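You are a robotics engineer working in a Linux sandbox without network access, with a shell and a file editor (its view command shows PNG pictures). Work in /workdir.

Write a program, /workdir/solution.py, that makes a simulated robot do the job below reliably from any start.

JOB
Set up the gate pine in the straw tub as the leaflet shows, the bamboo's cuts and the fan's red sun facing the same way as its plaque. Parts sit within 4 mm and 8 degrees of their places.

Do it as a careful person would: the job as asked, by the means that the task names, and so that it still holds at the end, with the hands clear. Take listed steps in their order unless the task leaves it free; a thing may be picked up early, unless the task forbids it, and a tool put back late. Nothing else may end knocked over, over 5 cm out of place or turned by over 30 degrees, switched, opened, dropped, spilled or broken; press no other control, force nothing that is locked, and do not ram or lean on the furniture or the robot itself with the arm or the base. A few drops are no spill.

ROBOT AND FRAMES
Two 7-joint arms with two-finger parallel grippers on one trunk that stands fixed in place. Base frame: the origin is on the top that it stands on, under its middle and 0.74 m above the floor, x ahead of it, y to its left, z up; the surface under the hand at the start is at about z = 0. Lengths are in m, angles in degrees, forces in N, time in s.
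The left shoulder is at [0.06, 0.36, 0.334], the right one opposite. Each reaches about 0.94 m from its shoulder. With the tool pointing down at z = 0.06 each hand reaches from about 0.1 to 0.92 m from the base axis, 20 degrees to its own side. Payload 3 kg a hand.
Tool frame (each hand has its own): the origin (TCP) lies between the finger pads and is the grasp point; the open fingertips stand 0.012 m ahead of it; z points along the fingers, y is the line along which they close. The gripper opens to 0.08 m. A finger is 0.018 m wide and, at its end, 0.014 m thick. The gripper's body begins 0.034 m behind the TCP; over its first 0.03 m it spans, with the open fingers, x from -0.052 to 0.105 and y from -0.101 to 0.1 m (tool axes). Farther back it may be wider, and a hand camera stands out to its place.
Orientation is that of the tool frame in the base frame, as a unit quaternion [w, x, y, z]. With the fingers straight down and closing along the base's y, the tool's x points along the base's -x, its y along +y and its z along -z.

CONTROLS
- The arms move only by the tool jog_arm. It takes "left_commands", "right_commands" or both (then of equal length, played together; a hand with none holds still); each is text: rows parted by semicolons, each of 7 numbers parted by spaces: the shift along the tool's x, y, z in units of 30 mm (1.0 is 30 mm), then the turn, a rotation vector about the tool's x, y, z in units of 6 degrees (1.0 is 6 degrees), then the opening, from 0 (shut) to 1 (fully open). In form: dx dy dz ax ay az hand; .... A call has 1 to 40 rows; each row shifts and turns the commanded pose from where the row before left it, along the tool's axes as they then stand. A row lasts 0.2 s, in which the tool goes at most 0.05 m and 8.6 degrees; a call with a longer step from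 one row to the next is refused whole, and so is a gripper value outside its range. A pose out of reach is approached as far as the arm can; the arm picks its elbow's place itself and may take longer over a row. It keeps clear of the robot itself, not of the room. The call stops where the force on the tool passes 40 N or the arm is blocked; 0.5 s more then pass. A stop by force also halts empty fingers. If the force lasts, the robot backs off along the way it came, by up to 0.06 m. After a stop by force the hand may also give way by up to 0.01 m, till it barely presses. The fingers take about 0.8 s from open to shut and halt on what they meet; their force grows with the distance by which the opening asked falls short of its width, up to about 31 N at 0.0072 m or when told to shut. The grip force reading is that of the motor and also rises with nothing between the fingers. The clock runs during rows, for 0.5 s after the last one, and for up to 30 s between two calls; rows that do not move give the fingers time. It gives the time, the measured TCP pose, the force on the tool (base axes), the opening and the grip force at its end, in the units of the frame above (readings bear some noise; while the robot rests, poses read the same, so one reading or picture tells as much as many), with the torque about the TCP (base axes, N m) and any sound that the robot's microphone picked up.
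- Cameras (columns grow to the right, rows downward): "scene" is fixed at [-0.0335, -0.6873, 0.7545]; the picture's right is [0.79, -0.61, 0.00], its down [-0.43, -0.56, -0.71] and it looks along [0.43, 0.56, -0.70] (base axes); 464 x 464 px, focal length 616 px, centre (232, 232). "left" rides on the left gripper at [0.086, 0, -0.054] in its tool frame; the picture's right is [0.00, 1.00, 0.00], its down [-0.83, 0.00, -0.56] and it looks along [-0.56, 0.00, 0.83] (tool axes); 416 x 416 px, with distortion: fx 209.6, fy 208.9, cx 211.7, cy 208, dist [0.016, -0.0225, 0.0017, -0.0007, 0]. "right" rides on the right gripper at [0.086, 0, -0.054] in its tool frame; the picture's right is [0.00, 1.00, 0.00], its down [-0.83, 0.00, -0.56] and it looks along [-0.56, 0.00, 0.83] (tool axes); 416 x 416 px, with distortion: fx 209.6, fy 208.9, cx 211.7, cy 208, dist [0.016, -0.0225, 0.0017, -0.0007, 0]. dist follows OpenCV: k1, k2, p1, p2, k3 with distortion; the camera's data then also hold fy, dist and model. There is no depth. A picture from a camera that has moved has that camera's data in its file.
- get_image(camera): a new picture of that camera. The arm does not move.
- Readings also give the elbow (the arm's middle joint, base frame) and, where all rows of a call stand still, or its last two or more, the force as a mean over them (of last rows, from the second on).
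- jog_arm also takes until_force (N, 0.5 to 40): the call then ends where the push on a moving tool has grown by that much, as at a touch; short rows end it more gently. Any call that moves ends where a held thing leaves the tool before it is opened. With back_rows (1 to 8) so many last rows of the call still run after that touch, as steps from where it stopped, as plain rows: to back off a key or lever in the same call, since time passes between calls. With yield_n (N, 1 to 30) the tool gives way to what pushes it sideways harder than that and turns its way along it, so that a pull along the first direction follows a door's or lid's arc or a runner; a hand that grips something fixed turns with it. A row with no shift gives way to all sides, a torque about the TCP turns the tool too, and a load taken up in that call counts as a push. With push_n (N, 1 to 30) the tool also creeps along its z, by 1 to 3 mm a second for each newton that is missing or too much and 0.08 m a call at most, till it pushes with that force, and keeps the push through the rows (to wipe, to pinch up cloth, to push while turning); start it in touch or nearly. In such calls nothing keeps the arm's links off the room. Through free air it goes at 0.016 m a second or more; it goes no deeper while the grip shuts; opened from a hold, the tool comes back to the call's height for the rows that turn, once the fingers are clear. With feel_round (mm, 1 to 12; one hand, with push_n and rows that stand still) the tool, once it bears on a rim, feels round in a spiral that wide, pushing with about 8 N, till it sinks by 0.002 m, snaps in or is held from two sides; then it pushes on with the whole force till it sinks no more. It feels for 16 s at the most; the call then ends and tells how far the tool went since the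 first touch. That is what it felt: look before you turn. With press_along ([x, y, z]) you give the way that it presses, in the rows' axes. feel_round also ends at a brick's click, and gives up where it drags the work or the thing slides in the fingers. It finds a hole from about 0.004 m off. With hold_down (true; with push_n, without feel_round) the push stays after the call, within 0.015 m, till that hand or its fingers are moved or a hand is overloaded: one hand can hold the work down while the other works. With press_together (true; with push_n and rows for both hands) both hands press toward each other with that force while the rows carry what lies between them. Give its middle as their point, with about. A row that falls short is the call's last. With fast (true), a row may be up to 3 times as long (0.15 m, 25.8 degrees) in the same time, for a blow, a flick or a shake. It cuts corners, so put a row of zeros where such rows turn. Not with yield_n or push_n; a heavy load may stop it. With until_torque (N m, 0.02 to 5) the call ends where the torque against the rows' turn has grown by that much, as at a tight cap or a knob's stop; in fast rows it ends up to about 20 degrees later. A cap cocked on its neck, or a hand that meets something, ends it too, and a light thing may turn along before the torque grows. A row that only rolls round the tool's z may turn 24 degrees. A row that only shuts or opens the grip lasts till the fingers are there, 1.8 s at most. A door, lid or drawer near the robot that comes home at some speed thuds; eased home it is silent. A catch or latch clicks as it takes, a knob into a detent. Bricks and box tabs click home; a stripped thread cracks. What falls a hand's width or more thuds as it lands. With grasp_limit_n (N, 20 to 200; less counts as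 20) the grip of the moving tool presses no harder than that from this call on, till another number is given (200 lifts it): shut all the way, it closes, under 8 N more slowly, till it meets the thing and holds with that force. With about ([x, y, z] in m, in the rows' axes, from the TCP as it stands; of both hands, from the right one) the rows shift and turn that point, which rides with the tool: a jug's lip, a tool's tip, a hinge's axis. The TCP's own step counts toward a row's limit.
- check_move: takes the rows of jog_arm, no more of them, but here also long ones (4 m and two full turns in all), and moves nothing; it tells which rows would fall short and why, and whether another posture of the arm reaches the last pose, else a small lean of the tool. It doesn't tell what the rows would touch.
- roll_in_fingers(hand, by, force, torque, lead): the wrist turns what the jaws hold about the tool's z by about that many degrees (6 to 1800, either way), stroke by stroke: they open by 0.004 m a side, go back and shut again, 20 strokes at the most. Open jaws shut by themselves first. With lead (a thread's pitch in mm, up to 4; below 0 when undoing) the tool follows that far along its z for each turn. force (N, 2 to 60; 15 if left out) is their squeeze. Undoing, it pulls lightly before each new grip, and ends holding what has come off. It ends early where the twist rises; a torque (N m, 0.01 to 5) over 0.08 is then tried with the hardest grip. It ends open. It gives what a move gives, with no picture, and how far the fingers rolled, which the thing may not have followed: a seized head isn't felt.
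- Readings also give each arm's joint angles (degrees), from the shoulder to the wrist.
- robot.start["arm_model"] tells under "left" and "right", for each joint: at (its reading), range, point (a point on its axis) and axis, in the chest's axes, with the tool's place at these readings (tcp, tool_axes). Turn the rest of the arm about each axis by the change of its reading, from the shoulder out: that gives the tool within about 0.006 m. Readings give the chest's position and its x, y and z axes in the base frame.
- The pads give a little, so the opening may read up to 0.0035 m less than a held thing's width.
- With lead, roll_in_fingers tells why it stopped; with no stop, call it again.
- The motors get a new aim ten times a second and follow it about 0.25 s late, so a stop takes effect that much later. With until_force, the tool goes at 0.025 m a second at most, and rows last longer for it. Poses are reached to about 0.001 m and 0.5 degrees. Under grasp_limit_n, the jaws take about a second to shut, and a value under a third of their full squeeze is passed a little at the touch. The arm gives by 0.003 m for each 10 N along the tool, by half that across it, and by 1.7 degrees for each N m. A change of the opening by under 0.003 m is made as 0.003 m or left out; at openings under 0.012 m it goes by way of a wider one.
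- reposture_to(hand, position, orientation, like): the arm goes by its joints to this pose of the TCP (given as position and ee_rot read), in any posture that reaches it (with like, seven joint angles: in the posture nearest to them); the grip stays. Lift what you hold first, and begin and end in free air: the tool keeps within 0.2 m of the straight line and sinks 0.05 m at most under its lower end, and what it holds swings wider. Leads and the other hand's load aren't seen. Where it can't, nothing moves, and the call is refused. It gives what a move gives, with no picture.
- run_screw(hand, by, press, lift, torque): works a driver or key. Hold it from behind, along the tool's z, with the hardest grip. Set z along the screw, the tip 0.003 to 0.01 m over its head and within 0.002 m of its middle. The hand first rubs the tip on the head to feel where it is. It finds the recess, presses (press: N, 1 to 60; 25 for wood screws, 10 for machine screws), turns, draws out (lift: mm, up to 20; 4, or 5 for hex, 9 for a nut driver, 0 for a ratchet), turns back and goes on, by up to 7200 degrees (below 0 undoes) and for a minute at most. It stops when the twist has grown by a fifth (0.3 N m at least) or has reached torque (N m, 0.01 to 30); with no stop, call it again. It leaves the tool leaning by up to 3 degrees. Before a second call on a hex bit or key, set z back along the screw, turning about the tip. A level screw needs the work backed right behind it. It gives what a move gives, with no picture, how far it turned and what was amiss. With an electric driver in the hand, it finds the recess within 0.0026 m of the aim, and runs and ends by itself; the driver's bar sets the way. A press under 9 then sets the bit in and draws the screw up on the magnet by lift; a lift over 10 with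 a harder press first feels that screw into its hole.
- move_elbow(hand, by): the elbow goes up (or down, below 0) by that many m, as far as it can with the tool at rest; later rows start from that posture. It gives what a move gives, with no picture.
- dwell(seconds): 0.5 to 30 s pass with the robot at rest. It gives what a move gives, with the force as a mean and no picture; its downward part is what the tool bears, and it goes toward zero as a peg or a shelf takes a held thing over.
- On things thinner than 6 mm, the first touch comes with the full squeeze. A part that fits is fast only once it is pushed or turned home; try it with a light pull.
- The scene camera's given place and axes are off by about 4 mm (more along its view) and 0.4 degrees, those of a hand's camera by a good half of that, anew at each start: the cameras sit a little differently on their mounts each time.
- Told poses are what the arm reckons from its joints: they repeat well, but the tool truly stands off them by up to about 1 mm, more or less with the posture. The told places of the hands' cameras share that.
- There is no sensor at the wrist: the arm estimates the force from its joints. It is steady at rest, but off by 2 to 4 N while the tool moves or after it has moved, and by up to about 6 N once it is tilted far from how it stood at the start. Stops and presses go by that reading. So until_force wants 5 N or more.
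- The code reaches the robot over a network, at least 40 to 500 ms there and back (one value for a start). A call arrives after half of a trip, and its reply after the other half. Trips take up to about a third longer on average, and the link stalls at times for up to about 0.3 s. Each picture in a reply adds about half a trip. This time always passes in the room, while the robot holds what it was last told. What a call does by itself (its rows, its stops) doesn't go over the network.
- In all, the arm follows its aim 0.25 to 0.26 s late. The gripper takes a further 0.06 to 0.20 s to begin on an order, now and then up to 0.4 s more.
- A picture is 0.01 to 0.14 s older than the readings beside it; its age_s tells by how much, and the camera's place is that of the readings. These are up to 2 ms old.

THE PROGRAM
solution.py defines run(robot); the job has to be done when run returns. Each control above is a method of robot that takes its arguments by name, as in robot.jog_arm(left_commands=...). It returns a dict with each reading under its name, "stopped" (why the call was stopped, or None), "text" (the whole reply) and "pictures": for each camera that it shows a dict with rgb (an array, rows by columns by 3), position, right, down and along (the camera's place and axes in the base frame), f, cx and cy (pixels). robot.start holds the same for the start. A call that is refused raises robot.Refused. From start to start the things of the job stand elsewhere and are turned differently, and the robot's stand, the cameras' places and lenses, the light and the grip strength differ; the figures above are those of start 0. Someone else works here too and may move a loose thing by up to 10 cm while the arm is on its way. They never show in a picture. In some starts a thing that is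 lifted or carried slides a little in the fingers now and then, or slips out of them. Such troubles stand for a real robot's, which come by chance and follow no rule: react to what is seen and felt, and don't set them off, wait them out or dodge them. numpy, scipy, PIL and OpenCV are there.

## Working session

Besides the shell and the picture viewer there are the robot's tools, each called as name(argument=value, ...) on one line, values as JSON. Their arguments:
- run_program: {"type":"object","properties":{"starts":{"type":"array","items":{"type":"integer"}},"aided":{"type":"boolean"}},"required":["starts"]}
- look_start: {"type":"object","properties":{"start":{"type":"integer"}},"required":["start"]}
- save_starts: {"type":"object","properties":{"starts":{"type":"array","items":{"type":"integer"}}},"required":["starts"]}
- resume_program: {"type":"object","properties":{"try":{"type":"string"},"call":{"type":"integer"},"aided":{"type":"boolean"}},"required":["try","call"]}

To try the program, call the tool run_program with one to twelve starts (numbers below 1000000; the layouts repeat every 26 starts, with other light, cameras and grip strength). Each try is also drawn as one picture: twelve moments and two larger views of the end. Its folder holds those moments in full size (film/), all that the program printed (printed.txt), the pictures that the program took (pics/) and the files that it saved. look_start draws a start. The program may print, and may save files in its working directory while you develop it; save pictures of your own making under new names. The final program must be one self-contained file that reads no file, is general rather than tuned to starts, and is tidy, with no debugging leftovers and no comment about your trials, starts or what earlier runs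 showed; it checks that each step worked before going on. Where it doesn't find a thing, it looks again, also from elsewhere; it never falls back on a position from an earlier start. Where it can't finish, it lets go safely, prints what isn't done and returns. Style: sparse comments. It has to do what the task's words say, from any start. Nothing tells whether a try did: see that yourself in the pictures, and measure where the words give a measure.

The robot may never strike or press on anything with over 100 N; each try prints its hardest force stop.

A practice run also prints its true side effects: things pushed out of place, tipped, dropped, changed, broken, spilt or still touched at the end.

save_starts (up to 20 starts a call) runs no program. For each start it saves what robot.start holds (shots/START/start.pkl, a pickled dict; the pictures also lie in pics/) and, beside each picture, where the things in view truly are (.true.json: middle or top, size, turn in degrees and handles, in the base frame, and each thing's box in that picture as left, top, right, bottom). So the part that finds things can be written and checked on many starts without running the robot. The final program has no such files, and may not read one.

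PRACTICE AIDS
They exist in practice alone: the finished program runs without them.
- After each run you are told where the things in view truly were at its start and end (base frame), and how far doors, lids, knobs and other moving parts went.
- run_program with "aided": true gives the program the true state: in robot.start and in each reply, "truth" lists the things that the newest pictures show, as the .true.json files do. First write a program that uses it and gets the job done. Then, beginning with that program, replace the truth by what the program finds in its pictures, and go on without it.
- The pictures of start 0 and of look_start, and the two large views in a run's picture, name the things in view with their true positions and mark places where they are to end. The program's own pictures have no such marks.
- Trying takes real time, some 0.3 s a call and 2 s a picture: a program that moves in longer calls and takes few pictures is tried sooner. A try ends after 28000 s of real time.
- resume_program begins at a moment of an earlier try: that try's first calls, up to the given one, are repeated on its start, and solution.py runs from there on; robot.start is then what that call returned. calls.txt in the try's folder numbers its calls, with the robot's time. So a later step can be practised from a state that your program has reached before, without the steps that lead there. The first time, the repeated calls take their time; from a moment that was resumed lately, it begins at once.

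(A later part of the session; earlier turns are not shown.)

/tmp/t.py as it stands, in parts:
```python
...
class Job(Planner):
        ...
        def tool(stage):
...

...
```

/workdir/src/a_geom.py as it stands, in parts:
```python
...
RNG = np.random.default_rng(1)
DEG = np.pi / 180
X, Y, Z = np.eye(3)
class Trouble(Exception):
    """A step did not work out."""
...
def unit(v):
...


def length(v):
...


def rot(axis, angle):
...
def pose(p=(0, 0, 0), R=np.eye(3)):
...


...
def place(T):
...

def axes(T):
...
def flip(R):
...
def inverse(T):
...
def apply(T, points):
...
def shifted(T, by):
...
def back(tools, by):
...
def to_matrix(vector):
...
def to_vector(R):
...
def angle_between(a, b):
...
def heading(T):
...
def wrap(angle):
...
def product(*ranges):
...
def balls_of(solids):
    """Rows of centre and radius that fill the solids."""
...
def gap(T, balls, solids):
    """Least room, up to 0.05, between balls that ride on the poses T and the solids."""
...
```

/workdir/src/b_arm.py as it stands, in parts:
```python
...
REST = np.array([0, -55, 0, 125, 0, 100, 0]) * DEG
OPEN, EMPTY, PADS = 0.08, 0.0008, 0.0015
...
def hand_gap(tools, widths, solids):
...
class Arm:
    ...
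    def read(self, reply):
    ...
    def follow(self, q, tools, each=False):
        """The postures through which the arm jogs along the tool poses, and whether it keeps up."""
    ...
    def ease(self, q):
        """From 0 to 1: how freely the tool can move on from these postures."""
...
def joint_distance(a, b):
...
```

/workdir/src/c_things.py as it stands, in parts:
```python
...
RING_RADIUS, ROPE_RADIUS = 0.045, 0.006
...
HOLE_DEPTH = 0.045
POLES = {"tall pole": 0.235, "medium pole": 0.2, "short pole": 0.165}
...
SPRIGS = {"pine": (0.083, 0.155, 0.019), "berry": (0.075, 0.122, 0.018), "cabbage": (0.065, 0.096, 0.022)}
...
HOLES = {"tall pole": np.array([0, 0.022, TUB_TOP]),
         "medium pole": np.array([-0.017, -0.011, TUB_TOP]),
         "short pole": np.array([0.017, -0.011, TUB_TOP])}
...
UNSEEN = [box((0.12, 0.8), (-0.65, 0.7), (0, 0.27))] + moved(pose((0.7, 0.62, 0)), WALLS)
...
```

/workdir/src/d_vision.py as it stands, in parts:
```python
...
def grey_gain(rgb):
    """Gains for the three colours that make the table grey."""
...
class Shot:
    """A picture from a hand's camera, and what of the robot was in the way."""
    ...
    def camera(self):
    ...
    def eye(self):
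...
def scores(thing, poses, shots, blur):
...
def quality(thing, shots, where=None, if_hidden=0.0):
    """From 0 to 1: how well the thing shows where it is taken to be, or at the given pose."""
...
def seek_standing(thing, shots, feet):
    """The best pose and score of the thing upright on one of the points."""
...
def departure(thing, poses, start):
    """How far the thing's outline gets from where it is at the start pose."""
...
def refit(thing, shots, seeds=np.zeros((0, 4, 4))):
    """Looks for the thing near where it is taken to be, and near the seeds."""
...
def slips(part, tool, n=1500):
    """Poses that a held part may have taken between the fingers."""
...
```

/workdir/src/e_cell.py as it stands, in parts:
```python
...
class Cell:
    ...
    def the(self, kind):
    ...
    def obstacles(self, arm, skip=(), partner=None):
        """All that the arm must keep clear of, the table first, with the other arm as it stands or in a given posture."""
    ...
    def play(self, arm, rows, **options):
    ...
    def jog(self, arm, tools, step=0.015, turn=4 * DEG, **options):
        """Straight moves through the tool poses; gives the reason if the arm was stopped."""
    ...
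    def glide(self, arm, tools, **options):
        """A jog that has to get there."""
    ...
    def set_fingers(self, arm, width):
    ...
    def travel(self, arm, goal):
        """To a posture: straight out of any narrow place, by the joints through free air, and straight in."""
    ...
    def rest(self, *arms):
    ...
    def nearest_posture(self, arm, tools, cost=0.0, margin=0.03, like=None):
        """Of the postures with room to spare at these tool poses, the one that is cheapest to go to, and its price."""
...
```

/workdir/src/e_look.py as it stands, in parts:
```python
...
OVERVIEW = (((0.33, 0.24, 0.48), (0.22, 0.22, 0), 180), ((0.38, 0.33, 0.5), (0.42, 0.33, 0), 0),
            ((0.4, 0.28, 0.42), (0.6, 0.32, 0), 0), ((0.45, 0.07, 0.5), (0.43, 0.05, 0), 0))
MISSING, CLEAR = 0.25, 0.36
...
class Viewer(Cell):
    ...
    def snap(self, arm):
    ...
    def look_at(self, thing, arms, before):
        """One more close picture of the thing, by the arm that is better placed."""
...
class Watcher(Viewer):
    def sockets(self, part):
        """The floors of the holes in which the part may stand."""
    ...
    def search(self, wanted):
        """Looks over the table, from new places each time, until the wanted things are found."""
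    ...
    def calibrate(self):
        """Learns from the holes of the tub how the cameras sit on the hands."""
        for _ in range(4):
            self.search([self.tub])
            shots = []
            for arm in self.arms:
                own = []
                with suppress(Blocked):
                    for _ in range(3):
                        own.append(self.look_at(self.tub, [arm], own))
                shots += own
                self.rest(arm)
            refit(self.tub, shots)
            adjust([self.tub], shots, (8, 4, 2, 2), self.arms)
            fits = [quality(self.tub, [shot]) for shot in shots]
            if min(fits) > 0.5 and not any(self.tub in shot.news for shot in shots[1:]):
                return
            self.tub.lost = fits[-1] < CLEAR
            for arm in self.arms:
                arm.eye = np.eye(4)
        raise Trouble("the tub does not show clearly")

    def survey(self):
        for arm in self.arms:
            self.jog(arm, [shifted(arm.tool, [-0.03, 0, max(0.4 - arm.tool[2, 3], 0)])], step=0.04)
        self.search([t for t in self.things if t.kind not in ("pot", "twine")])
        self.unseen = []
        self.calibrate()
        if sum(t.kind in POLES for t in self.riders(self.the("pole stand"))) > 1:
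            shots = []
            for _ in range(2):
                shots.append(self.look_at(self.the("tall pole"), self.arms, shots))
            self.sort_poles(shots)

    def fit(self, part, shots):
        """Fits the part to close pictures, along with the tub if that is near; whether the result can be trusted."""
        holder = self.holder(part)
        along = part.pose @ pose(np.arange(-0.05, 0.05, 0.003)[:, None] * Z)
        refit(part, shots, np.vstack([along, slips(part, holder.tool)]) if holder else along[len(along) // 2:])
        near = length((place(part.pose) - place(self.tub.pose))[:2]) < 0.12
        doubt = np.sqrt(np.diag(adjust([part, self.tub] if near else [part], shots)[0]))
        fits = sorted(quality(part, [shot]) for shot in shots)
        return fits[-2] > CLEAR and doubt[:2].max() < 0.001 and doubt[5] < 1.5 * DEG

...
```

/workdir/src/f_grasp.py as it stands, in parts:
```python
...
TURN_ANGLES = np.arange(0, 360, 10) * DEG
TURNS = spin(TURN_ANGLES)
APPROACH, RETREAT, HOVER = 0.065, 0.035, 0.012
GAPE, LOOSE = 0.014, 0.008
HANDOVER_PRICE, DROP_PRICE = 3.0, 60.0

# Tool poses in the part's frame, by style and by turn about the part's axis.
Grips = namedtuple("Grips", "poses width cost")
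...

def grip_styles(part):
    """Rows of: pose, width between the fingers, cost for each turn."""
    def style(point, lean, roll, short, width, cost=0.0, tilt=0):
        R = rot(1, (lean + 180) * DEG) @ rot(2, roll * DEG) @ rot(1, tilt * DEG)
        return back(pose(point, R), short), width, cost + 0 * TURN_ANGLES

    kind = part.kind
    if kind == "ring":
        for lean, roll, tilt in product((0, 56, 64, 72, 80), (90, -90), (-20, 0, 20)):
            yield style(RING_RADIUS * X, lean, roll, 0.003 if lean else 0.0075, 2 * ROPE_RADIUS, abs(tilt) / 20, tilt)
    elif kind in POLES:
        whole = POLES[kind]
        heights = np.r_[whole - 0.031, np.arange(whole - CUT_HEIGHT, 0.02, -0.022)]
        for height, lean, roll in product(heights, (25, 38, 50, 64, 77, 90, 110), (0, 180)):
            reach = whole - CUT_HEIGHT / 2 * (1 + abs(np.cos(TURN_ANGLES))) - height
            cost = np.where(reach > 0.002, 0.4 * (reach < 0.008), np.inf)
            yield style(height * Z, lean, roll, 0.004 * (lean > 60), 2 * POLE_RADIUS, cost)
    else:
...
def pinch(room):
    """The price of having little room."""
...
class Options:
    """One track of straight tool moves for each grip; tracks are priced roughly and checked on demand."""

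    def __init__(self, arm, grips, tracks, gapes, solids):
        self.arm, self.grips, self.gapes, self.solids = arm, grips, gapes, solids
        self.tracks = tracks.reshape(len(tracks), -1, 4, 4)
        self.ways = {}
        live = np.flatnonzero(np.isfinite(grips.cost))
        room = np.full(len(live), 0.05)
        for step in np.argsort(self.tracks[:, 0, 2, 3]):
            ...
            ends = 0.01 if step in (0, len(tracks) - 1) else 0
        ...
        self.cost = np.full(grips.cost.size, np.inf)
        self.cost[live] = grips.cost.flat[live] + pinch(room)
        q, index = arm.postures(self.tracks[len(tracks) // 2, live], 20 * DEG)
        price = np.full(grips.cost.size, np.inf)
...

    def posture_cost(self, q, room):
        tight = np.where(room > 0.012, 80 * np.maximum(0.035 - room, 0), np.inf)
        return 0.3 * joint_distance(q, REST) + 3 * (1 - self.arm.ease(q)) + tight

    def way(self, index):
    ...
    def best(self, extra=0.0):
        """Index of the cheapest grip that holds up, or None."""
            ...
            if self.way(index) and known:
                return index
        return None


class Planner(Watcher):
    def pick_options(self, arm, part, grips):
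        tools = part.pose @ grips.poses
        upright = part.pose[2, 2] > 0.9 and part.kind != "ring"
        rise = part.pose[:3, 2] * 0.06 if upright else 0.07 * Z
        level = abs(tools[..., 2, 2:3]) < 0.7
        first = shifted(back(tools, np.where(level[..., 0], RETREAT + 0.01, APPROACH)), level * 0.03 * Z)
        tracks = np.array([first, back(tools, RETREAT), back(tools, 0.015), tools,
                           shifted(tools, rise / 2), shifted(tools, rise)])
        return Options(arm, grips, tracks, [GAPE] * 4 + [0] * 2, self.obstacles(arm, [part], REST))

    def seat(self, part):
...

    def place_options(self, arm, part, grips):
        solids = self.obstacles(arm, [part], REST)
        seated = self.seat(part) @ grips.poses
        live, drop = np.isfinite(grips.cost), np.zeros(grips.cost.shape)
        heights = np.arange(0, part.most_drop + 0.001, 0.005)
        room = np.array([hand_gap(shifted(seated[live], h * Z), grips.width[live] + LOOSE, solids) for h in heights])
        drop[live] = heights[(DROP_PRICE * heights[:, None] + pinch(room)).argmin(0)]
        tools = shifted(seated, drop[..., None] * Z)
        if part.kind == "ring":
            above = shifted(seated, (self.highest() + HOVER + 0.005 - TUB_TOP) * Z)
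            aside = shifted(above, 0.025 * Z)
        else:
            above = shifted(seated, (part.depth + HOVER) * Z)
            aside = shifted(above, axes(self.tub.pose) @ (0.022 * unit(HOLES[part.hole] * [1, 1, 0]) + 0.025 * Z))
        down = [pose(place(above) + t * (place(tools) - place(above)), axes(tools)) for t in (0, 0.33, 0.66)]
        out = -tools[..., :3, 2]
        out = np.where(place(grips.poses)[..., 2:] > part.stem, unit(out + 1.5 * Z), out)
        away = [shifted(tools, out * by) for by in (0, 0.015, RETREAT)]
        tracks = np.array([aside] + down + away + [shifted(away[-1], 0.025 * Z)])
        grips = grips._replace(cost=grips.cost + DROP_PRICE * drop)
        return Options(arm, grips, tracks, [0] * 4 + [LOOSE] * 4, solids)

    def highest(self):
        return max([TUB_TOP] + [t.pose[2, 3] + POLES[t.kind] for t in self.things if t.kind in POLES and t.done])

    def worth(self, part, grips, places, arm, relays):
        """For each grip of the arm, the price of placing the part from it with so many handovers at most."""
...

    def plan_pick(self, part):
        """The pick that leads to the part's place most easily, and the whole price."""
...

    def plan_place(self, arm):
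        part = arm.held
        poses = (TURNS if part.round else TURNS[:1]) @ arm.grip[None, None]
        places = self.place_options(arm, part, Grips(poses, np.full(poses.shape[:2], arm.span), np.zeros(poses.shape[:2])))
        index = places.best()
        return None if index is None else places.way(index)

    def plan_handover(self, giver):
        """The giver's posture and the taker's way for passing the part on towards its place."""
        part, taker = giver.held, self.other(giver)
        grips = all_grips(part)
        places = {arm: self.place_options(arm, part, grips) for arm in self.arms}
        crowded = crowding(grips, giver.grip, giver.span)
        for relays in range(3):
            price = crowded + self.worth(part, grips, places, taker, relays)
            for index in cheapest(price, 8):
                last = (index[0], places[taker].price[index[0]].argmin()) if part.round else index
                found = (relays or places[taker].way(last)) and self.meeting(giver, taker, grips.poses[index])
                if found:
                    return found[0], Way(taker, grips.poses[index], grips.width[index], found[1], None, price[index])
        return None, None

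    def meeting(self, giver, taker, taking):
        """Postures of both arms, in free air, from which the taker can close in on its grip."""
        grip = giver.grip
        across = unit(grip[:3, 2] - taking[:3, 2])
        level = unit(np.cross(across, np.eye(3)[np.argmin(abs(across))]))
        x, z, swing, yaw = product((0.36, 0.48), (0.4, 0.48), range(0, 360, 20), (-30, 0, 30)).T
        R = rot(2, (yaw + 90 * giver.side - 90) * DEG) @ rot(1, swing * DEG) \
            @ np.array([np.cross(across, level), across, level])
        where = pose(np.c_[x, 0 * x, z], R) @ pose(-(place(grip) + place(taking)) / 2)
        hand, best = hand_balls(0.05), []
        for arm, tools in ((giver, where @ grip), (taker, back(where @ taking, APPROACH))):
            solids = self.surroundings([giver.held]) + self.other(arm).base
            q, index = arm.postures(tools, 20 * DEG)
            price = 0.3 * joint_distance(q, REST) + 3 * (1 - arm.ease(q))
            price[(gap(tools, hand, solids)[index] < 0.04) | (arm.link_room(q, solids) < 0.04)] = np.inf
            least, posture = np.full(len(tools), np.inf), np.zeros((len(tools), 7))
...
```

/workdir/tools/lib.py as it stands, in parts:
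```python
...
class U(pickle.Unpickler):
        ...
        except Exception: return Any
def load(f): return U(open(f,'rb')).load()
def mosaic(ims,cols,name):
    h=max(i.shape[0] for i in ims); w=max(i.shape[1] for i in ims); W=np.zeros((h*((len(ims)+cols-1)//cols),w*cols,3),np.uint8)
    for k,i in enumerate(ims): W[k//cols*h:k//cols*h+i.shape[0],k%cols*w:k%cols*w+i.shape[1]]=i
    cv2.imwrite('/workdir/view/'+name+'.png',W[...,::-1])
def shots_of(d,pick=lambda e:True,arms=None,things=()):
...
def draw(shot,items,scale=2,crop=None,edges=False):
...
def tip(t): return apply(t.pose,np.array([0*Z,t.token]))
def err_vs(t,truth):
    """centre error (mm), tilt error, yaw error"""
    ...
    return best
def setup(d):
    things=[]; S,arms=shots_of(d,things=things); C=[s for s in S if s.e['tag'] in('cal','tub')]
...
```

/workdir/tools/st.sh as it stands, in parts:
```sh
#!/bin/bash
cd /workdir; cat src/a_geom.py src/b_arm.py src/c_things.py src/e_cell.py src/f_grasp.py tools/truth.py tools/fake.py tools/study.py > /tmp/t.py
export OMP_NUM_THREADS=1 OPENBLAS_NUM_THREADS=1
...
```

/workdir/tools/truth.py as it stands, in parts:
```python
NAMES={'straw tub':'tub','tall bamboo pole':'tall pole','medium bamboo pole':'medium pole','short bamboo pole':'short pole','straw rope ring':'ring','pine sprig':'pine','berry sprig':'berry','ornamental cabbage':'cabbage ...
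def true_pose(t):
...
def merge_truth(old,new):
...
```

```bash
cd /workdir; python3 - <<'E'
def sub(f,a,b,n=1):
    s=open(f).read(); assert s.count(a)>=1,(f,a); open(f,'w').write(s.replace(a,b,n))
def between(f,a,b,new):
    s=open(f).read(); i=s.index(a); j=s.index(b,i) if b else len(s); open(f,'w').write(s[:i]+new+s[j:])
f='src/e_look.py'
sub(f,"((0.4, 0.28, 0.42), (0.6, 0.32, 0), 0)","((0.4, 0.33, 0.45), (0.58, 0.45, 0), 0)")
sub(f,"""            fits = [quality(self.tub, [shot]) for shot in shots]
            if min(fits) > 0.5 and not any(self.tub in shot.news for shot in shots[1:]):
                return
            self.tub.lost = fits[-1] < CLEAR
            for arm in self.arms:
                arm.eye = np.eye(4)
        raise Trouble("the tub does not show clearly")
""","""            fits = [quality(self.tub, [shot]) for shot in shots]
            if min(fits) > CLEAR and np.mean(fits) > 0.55 and not any(self.tub in shot.news for shot in shots[1:]):
                return
            self.tub.lost = fits[-1] < CLEAR
            for arm in self.arms:
                arm.eye = np.eye(4)
""")
sub(f,"""        self.search([t for t in self.things if t.kind not in ("pot", "twine")])
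        self.unseen = []
""","""        with suppress(Trouble):
            self.search([t for t in self.things if t.kind not in ("pot", "twine")])
        self.unseen = UNSEEN[1:] if self.the("corner").lost else []
""")
between(f,"    def fit(self, part, shots):",None,'''    def chances(self, part):
        """Poses into which the part may have got."""
        holder = self.holder(part)
        along = part.pose @ pose(np.arange(-0.051 if holder else 0, 0.05, 0.003)[:, None] * Z)
        return np.vstack([along, slips(part, holder.tool)]) if holder else along

    def fit(self, part, shots):
        """Fits the part to close pictures, along with the tub if that is near; whether the result is precise."""
        refit(part, shots, self.chances(part))
        near = length((place(part.pose) - place(self.tub.pose))[:2]) < 0.12
        doubt = np.sqrt(np.diag(adjust([part, self.tub] if near else [part], shots)[0]))
        fits = sorted(quality(part, [shot]) for shot in shots)
        return fits[-2] > CLEAR and doubt[:2].max() < 0.001 and doubt[5] < 1.5 * DEG

    def measure(self, part, arms, own=()):
        """Looks at the part from new sides until its pose is precise; whether it was there."""
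        shots, start = [], part.pose
        for _ in range(5):
            shot = self.look_at(part, arms, shots)
            if part in shot.news or self.tub in shot.news:
                shots, start = [], part.pose
            shots.append(shot)
            if len(shots) > 1:
                if self.fit(part, [*shots, *own]):
                    return True
                if quality(part, shots) < MISSING:
                    part.pose = start
                    if not own:
                        break
        return quality(part, shots) > CLEAR

    def locate(self, part):
        for _ in range(3):
            self.search([self.tub, part])
            self.rest(*self.arms)
            if self.measure(part, self.arms):
                return
            part.lost = True
        raise Trouble(f"the {part.kind} does not show clearly")

    def confirm(self, arm, thing):
        """Makes sure by one picture that the thing is still where it was."""
        shot = self.snap(arm)
        if thing in shot.news or quality(thing, [shot], if_hidden=1) < MISSING:
            thing.lost = thing is self.tub and thing not in shot.news
            raise Trouble(f"the {thing.kind} has moved")
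        return shot

    def regrip(self, holder, was):
        """Takes over the measured pose of the held part; gives by how much it has changed."""
        part = holder.held
        holder.grip, holder.span = inverse(part.pose) @ holder.tool, holder.width + PADS
        return departure(part, part.pose, was)

    def gauge(self, holder):
        """Measures with both cameras how the part sits in the hand."""
        was = holder.held.pose
        self.measure(holder.held, [self.other(holder)], [self.snap(holder)])
        return self.regrip(holder, was)

    def slippage(self, holder):
        """How far the part has plainly shifted in the hand, going by one picture from each camera."""
        part, was = holder.held, holder.held.pose
        shots = [self.snap(arm) for arm in self.arms]
        refit(part, shots, self.chances(part))
        if quality(part, shots) < max(quality(part, shots, was) + 0.15, CLEAR):
            part.pose = was
        return self.regrip(holder, was)


''')
f='src/f_grasp.py'
sub(f,"APPROACH, RETREAT, HOVER = 0.065, 0.035, 0.012","APPROACH, RETREAT, HOVER = 0.065, 0.035, 0.015")
sub(f,"HANDOVER_PRICE, DROP_PRICE = 3.0, 60.0\n","HANDOVER_PRICE, DROP_PRICE = 3.0, 60.0\nRING_TILT = 20 * DEG\n")
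sub(f,'''def grip_styles(part):
    """Rows of: pose, width between the fingers, cost for each turn."""
    def style(point, lean, roll, short, width, cost=0.0, tilt=0):
        R = rot(1, (lean + 180) * DEG) @ rot(2, roll * DEG) @ rot(1, tilt * DEG)
        return back(pose(point, R), short), width, cost + 0 * TURN_ANGLES

''','''def reaching(point, lean, roll, short, tilt=0):
    """The tool pose that stops short of the point, leaning from straight above towards +x."""
    return back(pose(point, rot(1, (lean + 180) * DEG) @ rot(2, roll * DEG) @ rot(1, tilt * DEG)), short)


def grip_styles(part):
    """Rows of: pose, width between the fingers, cost for each turn."""
    def style(point, lean, roll, short, width, cost=0.0, tilt=0):
        return reaching(point, lean, roll, short, tilt), width, cost + 0 * TURN_ANGLES

''')
sub(f,"""product((0, 56, 64, 72, 80), (90, -90), (-20, 0, 20)):
            yield style(RING_RADIUS * X, lean, roll, 0.003 if lean""","""product((0, 90), (90, -90), (-20, 0, 20)):
            yield style(RING_RADIUS * X, lean, roll, 0.004 if lean""")
sub(f,"def __init__(self, arm, grips, tracks, gapes, solids):","def __init__(self, arm, grips, tracks, gapes, solids, body):")
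sub(f,"""        self.cost[live] = grips.cost.flat[live] + pinch(room)
""","""        berth = hand_gap(self.tracks[[0, len(tracks) // 2]][:, live], grips.width.flat[live], body).min(0)
        self.cost[live] = grips.cost.flat[live] + pinch(room) + 90 * np.maximum(0.04 - berth, 0)
""")
sub(f,"""        tight = np.where(room > 0.012, 80 * np.maximum(0.035 - room, 0), np.inf)
        return 0.3 * joint_distance(q, REST) + 3 * (1 - self.arm.ease(q)) + tight
""","""        return self.arm.price(q) + np.where(room > 0.012, 100 * np.maximum(0.035 - room, 0), np.inf)
""")
sub(f,"""                return index
        return None

""","""                return index
        return None

    def best_way(self):
        index = self.best()
        return None if index is None else self.way(index)

""")
sub(f,"""class Planner(Watcher):
""","""class Planner(Watcher):
    def options(self, arm, part, grips, tracks, gapes):
        return Options(arm, grips, np.array(tracks), gapes, self.obstacles(arm, [part], REST), self.body)

""")
sub(f,"""        tracks = np.array([first, back(tools, RETREAT), back(tools, 0.015), tools,
                           shifted(tools, rise / 2), shifted(tools, rise)])
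        return Options(arm, grips, tracks, [GAPE] * 4 + [0] * 2, self.obstacles(arm, [part], REST))
""","""        tracks = first, back(tools, RETREAT), back(tools, 0.015), tools, shifted(tools, rise / 2), shifted(tools, rise)
        return self.options(arm, part, grips, tracks, [GAPE] * 4 + [0] * 2)
""")
between(f,"    def place_options(self, arm, part, grips):","    def worth(",'''    def place_options(self, arm, part, grips):
        """The ring goes down over the poles and ends tipped, since one finger is under it."""
        solids, seat = self.obstacles(arm, [part], REST), self.seat(part)
        seated = level = seat @ grips.poses
        if part.kind == "ring":
            tips = to_matrix(RING_TILT * np.cross(unit(place(grips.poses) * [1, 1, 0]), Z))
            seated = seat @ pose(RING_RADIUS * np.sin(RING_TILT) * Z, tips) @ grips.poses
            above = shifted(level, axes(seat) @ [0, 0.006, max(POLES.values()) - HOLE_DEPTH + HOVER])
            aside = shifted(above, 0.025 * Z)
        else:
            above = shifted(level, (HOLE_DEPTH + HOVER) * Z)
            aside = shifted(above, axes(seat) @ (0.022 * unit(HOLES[part.hole] * [1, 1, 0]) + 0.025 * Z))
        live, drop = np.isfinite(grips.cost), np.zeros(grips.cost.shape)
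        heights = np.arange(0, 0.021, 0.005)
        room = np.array([hand_gap(shifted(seated[live], h * Z), grips.width[live] + LOOSE, solids) for h in heights])
        drop[live] = heights[(DROP_PRICE * heights[:, None] + pinch(room)).argmin(0)]
        tools = shifted(seated, drop[..., None] * Z)
        turn = to_vector(axes(tools) @ flip(axes(above)))
        down = [pose(place(above) + t * (place(tools) - place(above)), to_matrix(t * turn) @ axes(above)) for t in (0, 0.33, 0.66)]
        out = -tools[..., :3, 2]
        out = np.where(place(grips.poses)[..., 2:] > part.stem, unit(out + 1.5 * Z), out)
        away = [shifted(tools, out * by) for by in (0, 0.015, RETREAT)]
        tracks = aside, *down, *away, shifted(away[-1], 0.025 * Z)
        return self.options(arm, part, grips._replace(cost=grips.cost + DROP_PRICE * drop), tracks, [0] * 4 + [LOOSE] * 4)

''')
between(f,"    def plan_place(self, arm):","    def plan_handover(",'''    def plan_place(self, arm):
        poses = (TURNS if arm.held.round else TURNS[:1]) @ arm.grip[None, None]
        grips = Grips(poses, np.full(poses.shape[:2], arm.span), np.zeros(poses.shape[:2]))
        return self.place_options(arm, arm.held, grips).best_way()

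    def plan_put_down(self, arm, n=3000):
        """A way to lay the held part on a free spot of the table."""
        part, (yaw, tilt, roll) = arm.held, RNG.uniform(-np.pi, np.pi, (3, n))
        R = rot(2, yaw) @ rot(0, (part.kind != "ring") * np.pi / 2 + tilt / 7) @ rot(2, roll)
        poses, balls = pose(RNG.uniform((0.2, -0.5, 0), (0.55, 0.5, 0), (n, 3)), R) @ pose(-part.token), balls_of(part.shape)
        heights = apply(poses, balls[:, :3])[..., 2] - balls[:, 3]
        poses = shifted(poses, (0.002 - heights.min(-1, keepdims=True)) * Z)
        cost = np.where(gap(poses, balls, self.obstacles(arm, [part], REST)[1:]) > 0.04, 40 * np.ptp(heights, axis=-1), np.inf)
        tools = poses[None] @ arm.grip
        tracks = shifted(tools, 0.06 * Z), tools, back(tools, 0.02), shifted(back(tools, RETREAT), 0.03 * Z)
        grips = Grips(np.broadcast_to(arm.grip, tools.shape), np.full((1, n), arm.span), cost[None])
        return self.options(arm, part, grips, tracks, [0] + [GAPE] * 3).best_way()

    def plan_nudge(self, ring):
        """A way to push the ring towards its place with the tips of the shut fingers."""
        off, outward = (place(ring.pose) - place(self.seat(ring))) * [1, 1, 0], TURNS[:, :3, 0]
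        push = outward @ off
        touches = np.array([pose(0.0035 * rot(1, (lean - 90) * DEG) @ Z) @ reaching(RING_RADIUS * X, lean, roll, ROPE_RADIUS + 0.0125)
                            for lean, roll in product((48, 58, 68, 77), (0, 180))])
        tools = pose(place(self.seat(ring)) + off + 0.001 * Z) @ TURNS @ touches[:, None]
        cost = np.where(push > 0.5 * length(off), 1500 * length(off - push[:, None] * outward), np.inf) + np.zeros((len(tools), 1))
        near = shifted(tools, 0.006 * outward)
        far = shifted(back(near, RETREAT), 0.02 * Z)
        tracks = far, near, shifted(tools, -push[:, None] * outward), near, far
        ways = [self.options(arm, ring, Grips(tools, np.zeros(cost.shape), cost), tracks, [0] * 5).best_way() for arm in self.arms]
        return min(filter(None, ways), key=lambda way: way.price, default=None)

''')
sub(f,"""            price = 0.3 * joint_distance(q, REST) + 3 * (1 - arm.ease(q))
""","""            price = arm.price(q)
""")
E
cat > src/g_job.py <<'E'
# ---------------------------------------------------------------- the job

class Job(Planner):
    def take(self, part, way, track):
        """Closes in along the track and grips."""
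        arm = way.arm
        self.glide(arm, track, step=0.005, until_force=12)
        self.set_fingers(arm, 0)
        narrowest = min(way.width, 2 * SPRIGS[part.kind][2]) if part.kind in SPRIGS else way.width
        if not max(0.88 * narrowest - 0.005, EMPTY + PADS) < arm.width + PADS < 1.12 * way.width + 0.005:
            arm.failed.append(arm.q)
            self.set_fingers(arm, way.width + GAPE)
            self.jog(arm, track[-2::-1])
            raise Trouble(f"the {part.kind} was not between the fingers")
        arm.held, arm.grip, arm.span = part, inverse(part.pose) @ arm.tool, arm.width + PADS

    def release(self, arm, gape, track):
        """Opens the fingers and leaves along the track, taken from where the hand stands."""
        arm.held = None
        self.set_fingers(arm, arm.span + gape)
        self.glide(arm, arm.tool @ inverse(track[0]) @ track[1:], step=0.005)

    def fetch(self, part):
        way = self.plan_pick(part)[0]
        if way is None:
            raise Trouble(f"no grip for the {part.kind}")
        arm = way.arm
        self.rest(self.other(arm))
        self.set_fingers(arm, way.width + GAPE)
        self.approach(way, part)
        self.take(part, way, way.track[:4])
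        self.glide(arm, way.track[4:], step=0.008)

    def approach(self, way, part):
        self.travel(way.arm, way.start)
        try:
            self.confirm(way.arm, part)
        except Trouble:
            way.arm.failed.append(way.start)
            raise

    def hand_over(self, giver, posture, way):
        """Passes the part on, unless it turns out to sit otherwise in the hand than was planned for."""
        part, taker = giver.held, way.arm
        self.travel(giver, posture)
        if self.gauge(giver) > 0.006:
            return
        track = back(part.pose @ way.grip, np.array([APPROACH, 0.02, 0]))
        self.set_fingers(taker, way.width + GAPE)
        start = self.nearest_posture(taker, track[:1], margin=0.012, like=way.start)[0]
        if start is None:
            taker.failed.append(way.start)
            raise Trouble(f"the {taker.name} arm does not reach the {part.kind}")
        self.travel(taker, start)
        if self.slippage(giver) > 0.004:
            return
        self.take(part, way, track)
        self.release(giver, GAPE, back(giver.tool, np.array([0, APPROACH])))

    def insert(self, way):
        """Brings the held part over its place, gauges it there and lowers it; lets go only if it is in."""
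        arm, part, tub = way.arm, way.arm.held, self.tub.pose
        stages = inverse(tub) @ way.track @ inverse(arm.grip)
        self.travel(arm, way.start)
        arm.reserved = [s for q in arm.follow(arm.q, way.track[1:])[0][::2] for s in arm.solids(q)]
        if self.gauge(arm) > 0.008 or departure(self.tub, self.tub.pose, tub) > 0.008:
            return
        track = self.tub.pose @ stages @ arm.grip
        self.glide(arm, track[1:2], step=0.005, until_force=10)
        self.confirm(self.other(arm), self.tub)
        self.jog(arm, [track[1], shifted(track[4], -0.002 * Z)], step=0.005, until_force=8)
        if arm.tool[2, 3] > track[4, 2, 3] + 0.012 or self.slippage(arm) > 0.015:
            arm.failed.append(arm.q)
            self.glide(arm, track[1::-1], step=0.008)
            raise Trouble(f"the {part.kind} did not go in")
        part.pose = self.seat(part)
        self.release(arm, LOOSE, np.array([track[4], *track[4] @ inverse(way.track[4]) @ way.track[5:]]))

    def put_down(self, arm):
        way = self.plan_put_down(arm)
        if way:
            self.travel(arm, way.start)
        goal = way.track[1] if way else shifted(arm.tool, -arm.tool[2, 3] * Z)
        self.jog(arm, [shifted(goal, -0.004 * Z)], step=0.005, until_force=7)
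        self.release(arm, GAPE, way.track[1:] if way else back(arm.tool, np.array([0, RETREAT])))

    def carry_on(self, arm):
        """One step with the held part: into its place, into the other hand, or back onto the table."""
        other = self.other(arm)
        self.rest(other)
        self.snap(other)
        self.search([self.tub])
        way = self.plan_place(arm)
        posture, relay = self.plan_handover(arm) if way is None or way.price > 6 else (None, None)
        if relay and (way is None or relay.price + HANDOVER_PRICE < way.price):
            self.hand_over(arm, posture, relay)
        elif way:
            self.insert(way)
        else:
            self.put_down(arm)

    def nudge(self, ring):
        way = self.plan_nudge(ring)
        if way is None:
            raise Trouble("no way to push the ring")
        self.rest(self.other(way.arm))
        self.set_fingers(way.arm, 0)
        self.approach(way, self.tub)
        self.glide(way.arm, way.track[:2], step=0.005, until_force=10)
        self.jog(way.arm, way.track[2:3], step=0.001, until_force=10)
        self.glide(way.arm, way.track[3:], step=0.005)

    def misfit(self, part):
        """How far the part is off its place, as a share of what will do. A part in its hole has next to no play."""
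        T = inverse(self.seat(part)) @ part.pose
        aside, high = (0.004, 0.007) if part.kind == "ring" else (0.009, 0.022)
        mouth = apply(T, part.depth * Z[None])[0]
        return max(length(mouth[:2]) / aside, abs(T[2, 3]) / high, angle_between(T[:3, 2], Z) / (11 * DEG),
                   0 if part.round else abs(heading(T)) / (8 * DEG))

    def install(self, part, enough=0.55):
        """Works on the part until it is seen in its place; whether it is."""
        for _ in range(20):
            try:
                if self.holder(part):
                    self.carry_on(self.holder(part))
                    continue
                self.locate(part)
                misfit = self.misfit(part)
                if misfit < enough:
                    return True
                if misfit < 1:
                    enough = min(enough + 0.1, 0.9)
                if part.kind == "ring" and misfit < 3 and part.pose[2, 2] > 0.98:
                    self.nudge(part)
                else:
                    self.fetch(part)
            except Trouble as trouble:
                print(trouble)
                if part.lost and part.pose is None or self.tub.lost and self.tub.pose is None:
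                    break
            finally:
                for arm in self.arms:
                    arm.reserved = []
        return False

    def easiest(self, *plans):
        """Of several sequences of two parts with their holes, the one that leaves the hands most room."""
        prices = []
        for (first, first.hole), (second, second.hole) in plans:
            if first.lost or second.lost:
                return plans[0]
            price, stood = self.plan_pick(first)[1], first.pose
            first.pose = self.seat(first)
            prices.append(min(price, 30) + min(self.plan_pick(second)[1], 30))
            first.pose = stood
        return plans[int(np.argmin(prices))]

    def steps(self):
        """The parts with their holes, in the order of the leaflet."""
        def own(*kinds):
            return [(self.the(kind), kind) for kind in kinds]

        yield from own("tall pole")
        yield from self.easiest(own("medium pole", "short pole"), own("short pole", "medium pole"))
        yield from own("ring")
        pines, holes = [t for t in self.things if t.kind == "pine"], ("left pine", "right pine")
        yield from self.easiest(list(zip(pines, holes)), list(zip(pines, holes[::-1])))
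        yield from own("fan", "cabbage", "berry")

    def work(self):
        """Gives the holes whose parts have been seen in place."""
        done = []
        try:
            self.survey()
            for part, part.hole in self.steps():
                if not self.install(part):
                    return done
                done.append(part.hole)
            return [t.hole for t in self.things if t.loose and self.install(t, 0.8)]
        except Trouble as trouble:
            print(trouble)
            return done

    def withdraw(self):
        for arm in sorted(self.arms, key=lambda arm: arm.held is not None) * 2:
            with suppress(Trouble):
                if arm.held:
                    self.put_down(arm)
                self.rest(arm)


def run(robot):
    job = Job(robot)
    done = job.work()
    job.withdraw()
    left = [hole for hole in HOLES if hole not in done]
    print("Not done: " + ", ".join(left) if left else "The gate pine is set up.")
E
cat > tools/dev.py <<'E'


# ================================================================ dev only
import pickle, time
LOG=[]; _print=print
class Spy:
    def __init__(s,r): s.r=r; s.start=r.start; s.Refused=r.Refused; s.f=open('spy.txt','w'); s.n=0; s.now=None; s.truth=merge_truth([],r.start.get('truth')); s.t=0
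    def __getattr__(s,name):
        def call(**k):
            short={a:(v if not isinstance(v,str) or len(v)<60 else '%d rows'%(v.count(';')+1)) for a,v in k.items() if a not in('position','orientation')}
            if 'like' in short: short['like']=np.round(short['like']).astype(int).tolist()
            try: r=getattr(s.r,name)(**k)
            except s.Refused as e: s.f.write(f'- {name} {short} REFUSED {e}\n'); raise
            s.n+=1; h=k.get('hand') or ('left' if 'left_commands' in k else 'right')
            if name=='get_image':
                s.pic=r['pictures'][k['camera']]; s.now=r.get('truth'); more='shot %d'%len(LOG)
                for t in s.now or []:
                    o=[x for x in s.truth if x['name']==t['name']]
                    if o and t['name'] in NAMES and NAMES[t['name']]!=STATE['part'] and min(length(np.array(x['centre'])-t['centre']) for x in o)>.004 and (t['name']!='pine sprig' or len(o)>1):
                        s.f.write(f"## MOVED {t['name']} {o[0]['centre']} {o[0]['yaw']} -> {t['centre']} {t['yaw']} {t['tilt']}\n")
                s.truth=merge_truth(s.truth,s.now)
            else:
                s.t=r['time_s']; more=f"t={r['time_s']} p={r[h+'_position']} q={np.round(r[h+'_joint angles']).astype(int).tolist()} w={r[h+'_gripper_width']} F={r[h+'_force']} {r.get('sound') or ''} {(r['stopped'] or '')[:110]}"
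                more+=' '.join(str(v)[:120] for a,v in r.items() if 'out of reach' in a or 'sound' in a or 'heard' in a)
            s.f.write(f'{s.n} {name} {short} {more}\n'); s.f.flush(); return r
        return call
SPY=[]; STATE={'part':None,'tag':[]}
def log(*a): SPY[0].f.write('## '+' '.join(map(str,a))+'\n'); SPY[0].f.flush()
def print(*a): _print(*[str(x)[:100] for x in a]); log('PRINT',*a)
def err(t,truth=None):
    e=err_vs(t,truth or SPY[0].now or []) if t.pose is not None else None
    return '?' if e is None else f"e{e[0].round(1).tolist()} t{e[1]:.1f} y{e[2]:.1f}"+(' !!!' if length(e[0])>5 or abs(e[1])>4 or abs(e[2])>4 and t.pose[2,2]>.9 else '')
def wrap_method(name,after=None,before=None):
    f=getattr(Job,name)
    def g(self,*a,**k):
        if before: before(self,*a,**k)
        STATE['tag'].append(name); t=time.process_time()
        try: r=f(self,*a,**k)
        finally: STATE['tag'].pop()
        STATE['cpu']=time.process_time()-t
        if after: after(self,r,*a,**k)
        return r
    setattr(Job,name,g)
def _pre_snap(c,arm): STATE['things']=[(t.kind,t.pose,t.lost,[a.name for a in c.arms if a.held is t]) for t in c.things]
def _snap(c,shot,arm):
    shot.k=len(LOG); pic=dict(SPY[0].pic); pic['rgb']=cv2.imencode('.png',pic['rgb'])[1]
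    LOG.append(dict(tag='/'.join(STATE['tag']),part=STATE['part'],arm=arm.name,pic=pic,truth=list(SPY[0].truth),now=SPY[0].now,tool={a.name:a.tool for a in c.arms},q={a.name:a.q for a in c.arms},width={a.name:a.width for a in c.arms},eye={a.name:a.eye for a in c.arms},things=STATE['things']))
    for t in shot.news: log('NEWS',t.kind,err(t))
wrap_method('snap',_snap,_pre_snap)
_adjust=adjust
def adjust(*a,**k):
    STATE['doubt']=r=_adjust(*a,**k); return r
def _fit(c,r,part,shots):
    d=np.sqrt(np.diag(STATE['doubt'][0]))
    log('fit',part.kind,[s.k for s in shots],'ok' if r else 'NO','q',[round(float(quality(part,[s])),2) for s in shots],'sd',(d[:3]*1000).round(2).tolist(),round(d[5]/DEG,1),err(part),'tub',err(c.tub) if len(STATE['doubt'])>1 else '')
wrap_method('fit',_fit)
wrap_method('find',lambda c,r,t,shots: log('find',t.kind,'LOST' if t.lost else 'q%.2f'%quality(t,shots),place(t.pose).round(3) if t.kind=='corner' and not t.lost else err(t,SPY[0].truth)))
wrap_method('sort_poles',lambda c,r,shots: log('poles',[err(c.the(k),SPY[0].truth) for k in POLES]))
wrap_method('calibrate',lambda c,r: log('calibrated',err(c.tub),[(place(a.eye)*1000).round(1).tolist() for a in c.arms]))
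def _way(w): return w and f"{w.arm.name} price {w.price:.1f} at {np.round(place(w.grip)*1000).tolist()} lean {np.arccos(np.clip(-w.grip[2,2],-1,1))/DEG:.0f} w{w.width*1000:.0f}"
wrap_method('plan_pick',lambda c,r,p: log('plan_pick',p.kind,p.hole,_way(r[0]),'total %.1f'%r[1],'cpu %.0f'%STATE['cpu']))
wrap_method('plan_place',lambda c,r,a: log('plan_place',_way(r)))
wrap_method('plan_handover',lambda c,r,a: log('plan_handover',_way(r[1]),'cpu %.0f'%STATE['cpu']))
wrap_method('plan_nudge',lambda c,r,p: log('plan_nudge',r and (r.arm.name,round(r.price,1)),((place(p.pose)-place(c.seat(p)))*1000).round(1)))
wrap_method('gauge',lambda c,r,a: log('gauge %.1f'%(r*1000)))
wrap_method('slippage',lambda c,r,a: log('slippage %.1f'%(r*1000),err(a.held)))
wrap_method('misfit',lambda c,r,p: r<5 and log('misfit',p.kind,'%.2f'%r,(place(inverse(c.seat(p))@p.pose)*1000).round(1),round(heading(inverse(c.seat(p))@p.pose)/DEG,1)))
def _install(c,p,*a): STATE['part']=p.kind; log('=====',p.kind,p.hole,'t=%.0f'%SPY[0].t)
wrap_method('install',None,_install)
for _n in('locate','confirm','insert','hand_over','nudge','put_down','fetch','overview','survey','carry_on'): wrap_method(_n,None,(lambda n:lambda c,*a:n in('insert','hand_over','nudge','put_down','overview') and log(n))(_n))
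_run=run
def run(robot):
    SPY[:]=[Spy(robot)]; t=time.time()
    try: _run(SPY[0])
    finally:
        log('END real %.0f cpu %.0f pics %d'%(time.time()-t,time.process_time(),len(LOG))); pickle.dump(dict(log=LOG,start=robot.start),open('data.pkl','wb'))
E
python3 - <<'E'
s=open('/workdir/tools/lib.py').read(); i=s.index('def err_vs'); j=s.index('def setup')
open('/workdir/tools/truth.py','a').write(s[i:j]); s=s[:i]+s[j:]
s=s.replace("def load(f): return U(open(f,'rb')).load()","def load(f):\n    d=U(open(f,'rb')).load()\n    for e in d.get('log',[]):\n        if e['pic']['rgb'].ndim<3: e['pic']['rgb']=cv2.imdecode(e['pic']['rgb'],1)\n    return d")
open('/workdir/tools/lib.py','w').write(s)
E
cat > tools/mk.sh <<'E'
#!/bin/bash
# mk.sh        -> solution.py with dev logging;  mk.sh final -> clean;  mk.sh FILE -> dev plus FILE
cd /workdir; cat src/a_geom.py src/b_arm.py src/c_things.py src/d_vision.py src/e_cell.py src/e_look.py src/f_grasp.py src/g_job.py > solution.py
[ "$1" = final ] || cat tools/truth.py tools/dev.py $1 >> solution.py
python3 -c "import ast;ast.parse(open('/workdir/solution.py').read())"
E
cat > tools/only_survey.py <<'E'
def _work(self):
    self.survey(); return []
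Job.work=_work
E
tools/mk.sh tools/only_survey.py; python3 -m pyflakes solution.py 2>&1 | head
```

```text
python3.13: No module named pyflakes
```

run_program(starts=[78,79], aided=true)

```text
start 78: the program ran to its end; ended at 128 s after 46 calls; force stops 0; side effects: none; picture: runs/019_start78/film.png
truly, at the start (base frame, m): straw tub middle [0.263, -0.027, 0.038], turned -76.0 degrees; tall bamboo pole middle [0.372, 0.279, 0.125], turned -87.0 degrees; medium bamboo pole middle [0.343, 0.232, 0.108], turned -162.0 degrees; short bamboo pole middle [0.401, 0.326, 0.09], turned -102.0 degrees; straw rope ring middle [0.167, 0.196, 0.007], turned -1.0 degrees; pine sprig middle [0.454, -0.173, 0.019], turned 171.0 degrees; pine sprig middle [0.343, -0.402, 0.019], turned -90.0 degrees; berry sprig middle [0.579, -0.237, 0.018], turned 39.0 degrees; ornamental cabbage middle [0.456, -0.041, 0.014], turned -151.0 degrees; gold fan middle [0.36, -0.32, 0.069], turned -115.0 degrees; leaflet middle [0.646, 0.116, 0.133], turned -84.0 degrees; sprig stand middle [0.32, -0.25, 0.021], turned -90.0 degrees; twine ball middle [0.66, -0.51, 0.035], turned -90.0 degrees; pole stand middle [0.372, 0.279, 0.02], turned -122.0 degrees; clay flower pot middle [0.66, 0.53, 0.07], turned -90.0 degrees
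truly, at the end (base frame, m): straw tub middle [0.263, -0.027, 0.038], turned -76.0 degrees; tall bamboo pole middle [0.372, 0.279, 0.125], turned -87.0 degrees; medium bamboo pole middle [0.343, 0.232, 0.108], turned -162.0 degrees; short bamboo pole middle [0.401, 0.326, 0.09], turned -102.0 degrees; straw rope ring middle [0.167, 0.196, 0.007], turned -1.0 degrees; pine sprig middle [0.454, -0.173, 0.019], turned 171.0 degrees; pine sprig middle [0.343, -0.402, 0.019], turned -90.0 degrees; berry sprig middle [0.579, -0.237, 0.018], turned 39.0 degrees; ornamental cabbage middle [0.456, -0.041, 0.014], turned -151.0 degrees; gold fan middle [0.36, -0.32, 0.069], turned -115.0 degrees
Not done: tall pole, medium pole, short pole, left pine, right pine, fan, cabbage, berry, ring

start 79: the program ran to its end; ended at 117 s after 44 calls; force stops 0; side effects: none; picture: runs/019_start79/film.png
truly, at the start (base frame, m): straw tub middle [0.256, 0.101, 0.038], turned -158.0 degrees; tall bamboo pole middle [0.452, 0.352, 0.125], turned -56.0 degrees; medium bamboo pole middle [0.451, 0.297, 0.108], turned -131.0 degrees; short bamboo pole middle [0.453, 0.407, 0.09], turned -71.0 degrees; straw rope ring middle [0.264, 0.388, 0.007], turned 16.0 degrees; pine sprig middle [0.355, -0.328, 0.019], turned -82.0 degrees; pine sprig middle [0.476, 0.02, 0.019], turned 144.0 degrees; berry sprig middle [0.461, -0.178, 0.018], turned -51.0 degrees; gold fan middle [0.36, -0.22, 0.069], turned -115.0 degrees; leaflet middle [0.675, 0.029, 0.133], turned -89.0 degrees; pole stand middle [0.452, 0.352, 0.02], turned -91.0 degrees; clay flower pot middle [0.66, 0.63, 0.07], turned -90.0 degrees; sprig stand middle [0.32, -0.15, 0.021], turned -90.0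 degrees
truly, at the end (base frame, m): straw tub middle [0.256, 0.101, 0.038], turned -158.0 degrees; tall bamboo pole middle [0.452, 0.352, 0.125], turned -56.0 degrees; medium bamboo pole middle [0.451, 0.297, 0.108], turned -131.0 degrees; short bamboo pole middle [0.453, 0.407, 0.09], turned -71.0 degrees; straw rope ring middle [0.264, 0.388, 0.007], turned 16.0 degrees; pine sprig middle [0.355, -0.328, 0.019], turned -82.0 degrees; pine sprig middle [0.476, 0.02, 0.019], turned 144.0 degrees; berry sprig middle [0.461, -0.178, 0.018], turned -51.0 degrees; ornamental cabbage middle [0.123, -0.139, 0.014], turned 52.0 degrees; gold fan middle [0.36, -0.22, 0.069], turned -115.0 degrees
Not done: tall pole, medium pole, short pole, left pine, right pine, fan, cabbage, berry, ring
```

```bash
cd /workdir; for d in $(ls -d runs/* | tail -2); do echo $d; grep "^##" $d/spy.txt | cut -c1-200; done
```

```text
runs/019_start78
## overview
## find tub q0.85 e[-0.3, -0.3, -0.5] t0.0 y-0.0
## find leaflet q0.90 e[2.9, 3.1, -0.5] t0.0 y0.2
## find corner q0.72 [0.8   0.693 0.   ]
## find sprig stand q0.72 e[0.4, -1.7, -0.0] t0.0 y0.1
## find pole stand q0.65 e[2.5, 2.1, -0.0] t0.0 y0.5
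## find pot q0.62 e[2.7, 5.3, 0.0] t0.0 y0.0 !!!
## find twine q0.61 e[-0.8, 1.7, -0.0] t0.0 y0.0
## find tall pole q0.55 e[1.8, -0.6, -2.6] t0.4 y4.1 !!!
## find medium pole q0.59 e[2.0, 2.3, -2.7] t1.6 y-3.2
## find short pole q0.60 e[1.3, 2.2, -2.4] t1.1 y4.6 !!!
## find fan q0.32 e[-153.4, 535.0, -34.9] t177.7 y-151.9 !!!
## find ring q0.69 e[1.8, 1.8, -0.8] t13.6 y0.0 !!!
## find pine q0.81 e[1.8, -0.7, -2.0] t2.2 y0.0
## find pine q0.74 e[1.8, -3.8, -6.6] t0.4 y0.0 !!!
## find berry q0.92 e[3.2, -0.2, -1.2] t-0.1 y0.0
## find cabbage q0.73 e[2.4, 3.4, -9.2] t-3.7 y0.0 !!!
## NEWS cabbage e[11.2, -2.4, -9.2] t-3.5 y0.0 !!!
## NEWS fan e[-161.4, 534.3, -34.9] t176.0 y-168.1 !!!
## calibrated e[0.0, -0.4, -0.5] t0.0 y-0.0 [[1.2, 1.4, -1.4], [-2.4, -1.6, 3.6]]
## PRINT Not done: tall pole, medium pole, short pole, left pine, right pine, fan, cabbage, berry, ring
## END real 80 cpu 48 pics 14
runs/019_start79
## overview
## find tub q0.83 e[0.9, -0.1, -0.5] t0.0 y0.4
## find leaflet q0.94 e[1.6, -0.9, -0.5] t0.0 y-0.3
## find corner q0.75 [0.797 0.784 0.   ]
## find sprig stand q0.81 e[0.8, -1.5, -0.0] t0.0 y0.1
## find pole stand q0.61 e[2.5, 0.1, -0.0] t0.0 y-0.5
## find pot q0.56 e[0.6, -0.1, 0.0] t0.0 y0.0
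## find twine q0.64 e[-0.7, 2.1, -0.0] t0.0 y0.0
## find tall pole q0.71 e[1.5, 0.5, -4.9] t0.7 y0.3 !!!
## find medium pole q0.73 e[1.2, 0.6, -5.8] t0.2 y3.4 !!!
## find short pole q0.60 e[2.0, -1.0, 9.0] t2.0 y-3.9 !!!
## find fan q0.30 e[25.6, 4.3, -12.5] t27.8 y2.6 !!!
## find ring q0.92 e[-0.1, 1.2, -7.3] t0.3 y0.0 !!!
## find pine q0.82 e[1.4, -1.8, -6.7] t1.0 y0.0 !!!
## find pine q0.79 e[2.9, -1.1, -6.3] t0.3 y0.0 !!!
## find berry q0.91 e[2.0, -1.2, -5.1] t-0.6 y0.0 !!!
## find cabbage q0.59 e[-0.1, -0.6, -7.5] t0.1 y0.0 !!!
## NEWS cabbage e[-4.6, -11.9, -7.6] t0.2 y0.0 !!!
## calibrated e[0.2, 0.3, -0.5] t0.0 y0.4 [[-1.7, 1.2, -4.4], [-0.1, 1.0, -1.7]]
## PRINT Not done: tall pole, medium pole, short pole, left pine, right pine, fan, cabbage, berry, ring
## END real 76 cpu 47 pics 14
```

```bash
cd /workdir; cat > tools/off.py <<'E'
# exec it: offline replay helpers for runs logged by dev.py
exec(open('/workdir/tools/lib.py').read())
for _f in('e_cell','e_look','f_grasp','g_job'): exec(compile(open(f'/workdir/src/{_f}.py').read(),_f,'exec'))
class Off:
    def __init__(s,run):
        s.dir=glob.glob(f'/workdir/runs/*{run}')[-1]; s.d=load(s.dir+'/data.pkl'); s.start=s.d['start']; s.log=s.d['log']; s.job=Job(s)
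        for a in s.job.arms: a.gain=grey_gain(next(e for e in s.log if e['arm']==a.name)['pic']['rgb'])
    def state(s,k,things=True,eye=True):
        e=s.log[k]; j=s.job
        for a in j.arms:
            a.q,a.tool,a.width=e['q'][a.name],e['tool'][a.name],e['width'][a.name]
            if eye: a.eye=e['eye'][a.name]
            if things: a.held=None
        if things:
            for t,x in zip(j.things,e['things']):
                t.pose,t.lost=x[1],x[2]; t.hole=x[4] if len(x)>4 else None
                for a in j.arms:
                    if a.name in x[3]: a.held,a.grip,a.span=t,inverse(t.pose)@a.tool,a.width+PADS
            if not j.tub.lost: j.unseen=[]
        return j
    def shot(s,k):
        e=s.log[k]; j=s.state(k,False,False); a=j.left if e['arm']=='left' else j.right
        sh=Shot(e['pic'],a,j.body+j.left.solids()+j.right.solids(),j.things); sh.k=k; sh.e=e; sh.news=[]; return sh
def true_of(kind,truth): return [true_pose(x)[1] for x in truth if NAMES.get(x['name'])==kind]
E
sed -i "s/\[a.name for a in c.arms if a.held is t\]) for t in c.things\]/[a.name for a in c.arms if a.held is t],t.hole) for t in c.things]/" tools/dev.py
cat > /tmp/t13.py <<'E'
exec(open('/workdir/tools/off.py').read())
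ims=[]
for r in('019_start78','019_start79'):
    o=Off(r); S=[o.shot(k) for k in range(8)]; j=o.state(8); fan=j.the('fan'); T=true_of('fan',o.log[-1]['truth'])[0]; fan.lost=True
    P,sc=seek_standing(fan,S,np.array(j.sockets(fan))); print(sc,quality(fan,S,P),(place(P)-place(T))*1000,wrap(heading(P)-heading(T))/DEG,'true',scores(fan,T[None],S,.003),quality(fan,S,T),[round(quality(fan,[s],T),2) for s in S])
    print((apply(inverse(j.the('sprig stand').pose),place(T)[None])*1000).round())
    ims+=[draw(s,[(fan,T,(0,255,255))],3,300) for s in S[3:]]
mosaic(ims,5,'a')
E
python3 /tmp/t13.py
```

```text
20.27414960224277 0.4031965637207031 [ 1.57089099  2.0261002  -4.57743716] 179.43718348058766 true [-5.81562958] 0.2866082775734159 [np.float64(0.0), np.float64(0.0), np.float64(0.0), np.float64(0.24), np.float64(0.24), np.float64(0.29), np.float64(0.36), np.float64(0.17)]
[[-68. -40.   7.]]
32.246069995088156 0.449071758962506 [ 2.46189258 -1.40848262 -4.65636536] -4.882538586356361 true [13.18991394] 0.3754337610823385 [np.float64(0.32), np.float64(0.0), np.float64(0.0), np.float64(0.39), np.float64(0.37), np.float64(0.3), np.float64(0.4), np.float64(0.21)]
[[-69. -39.   7.]]
```

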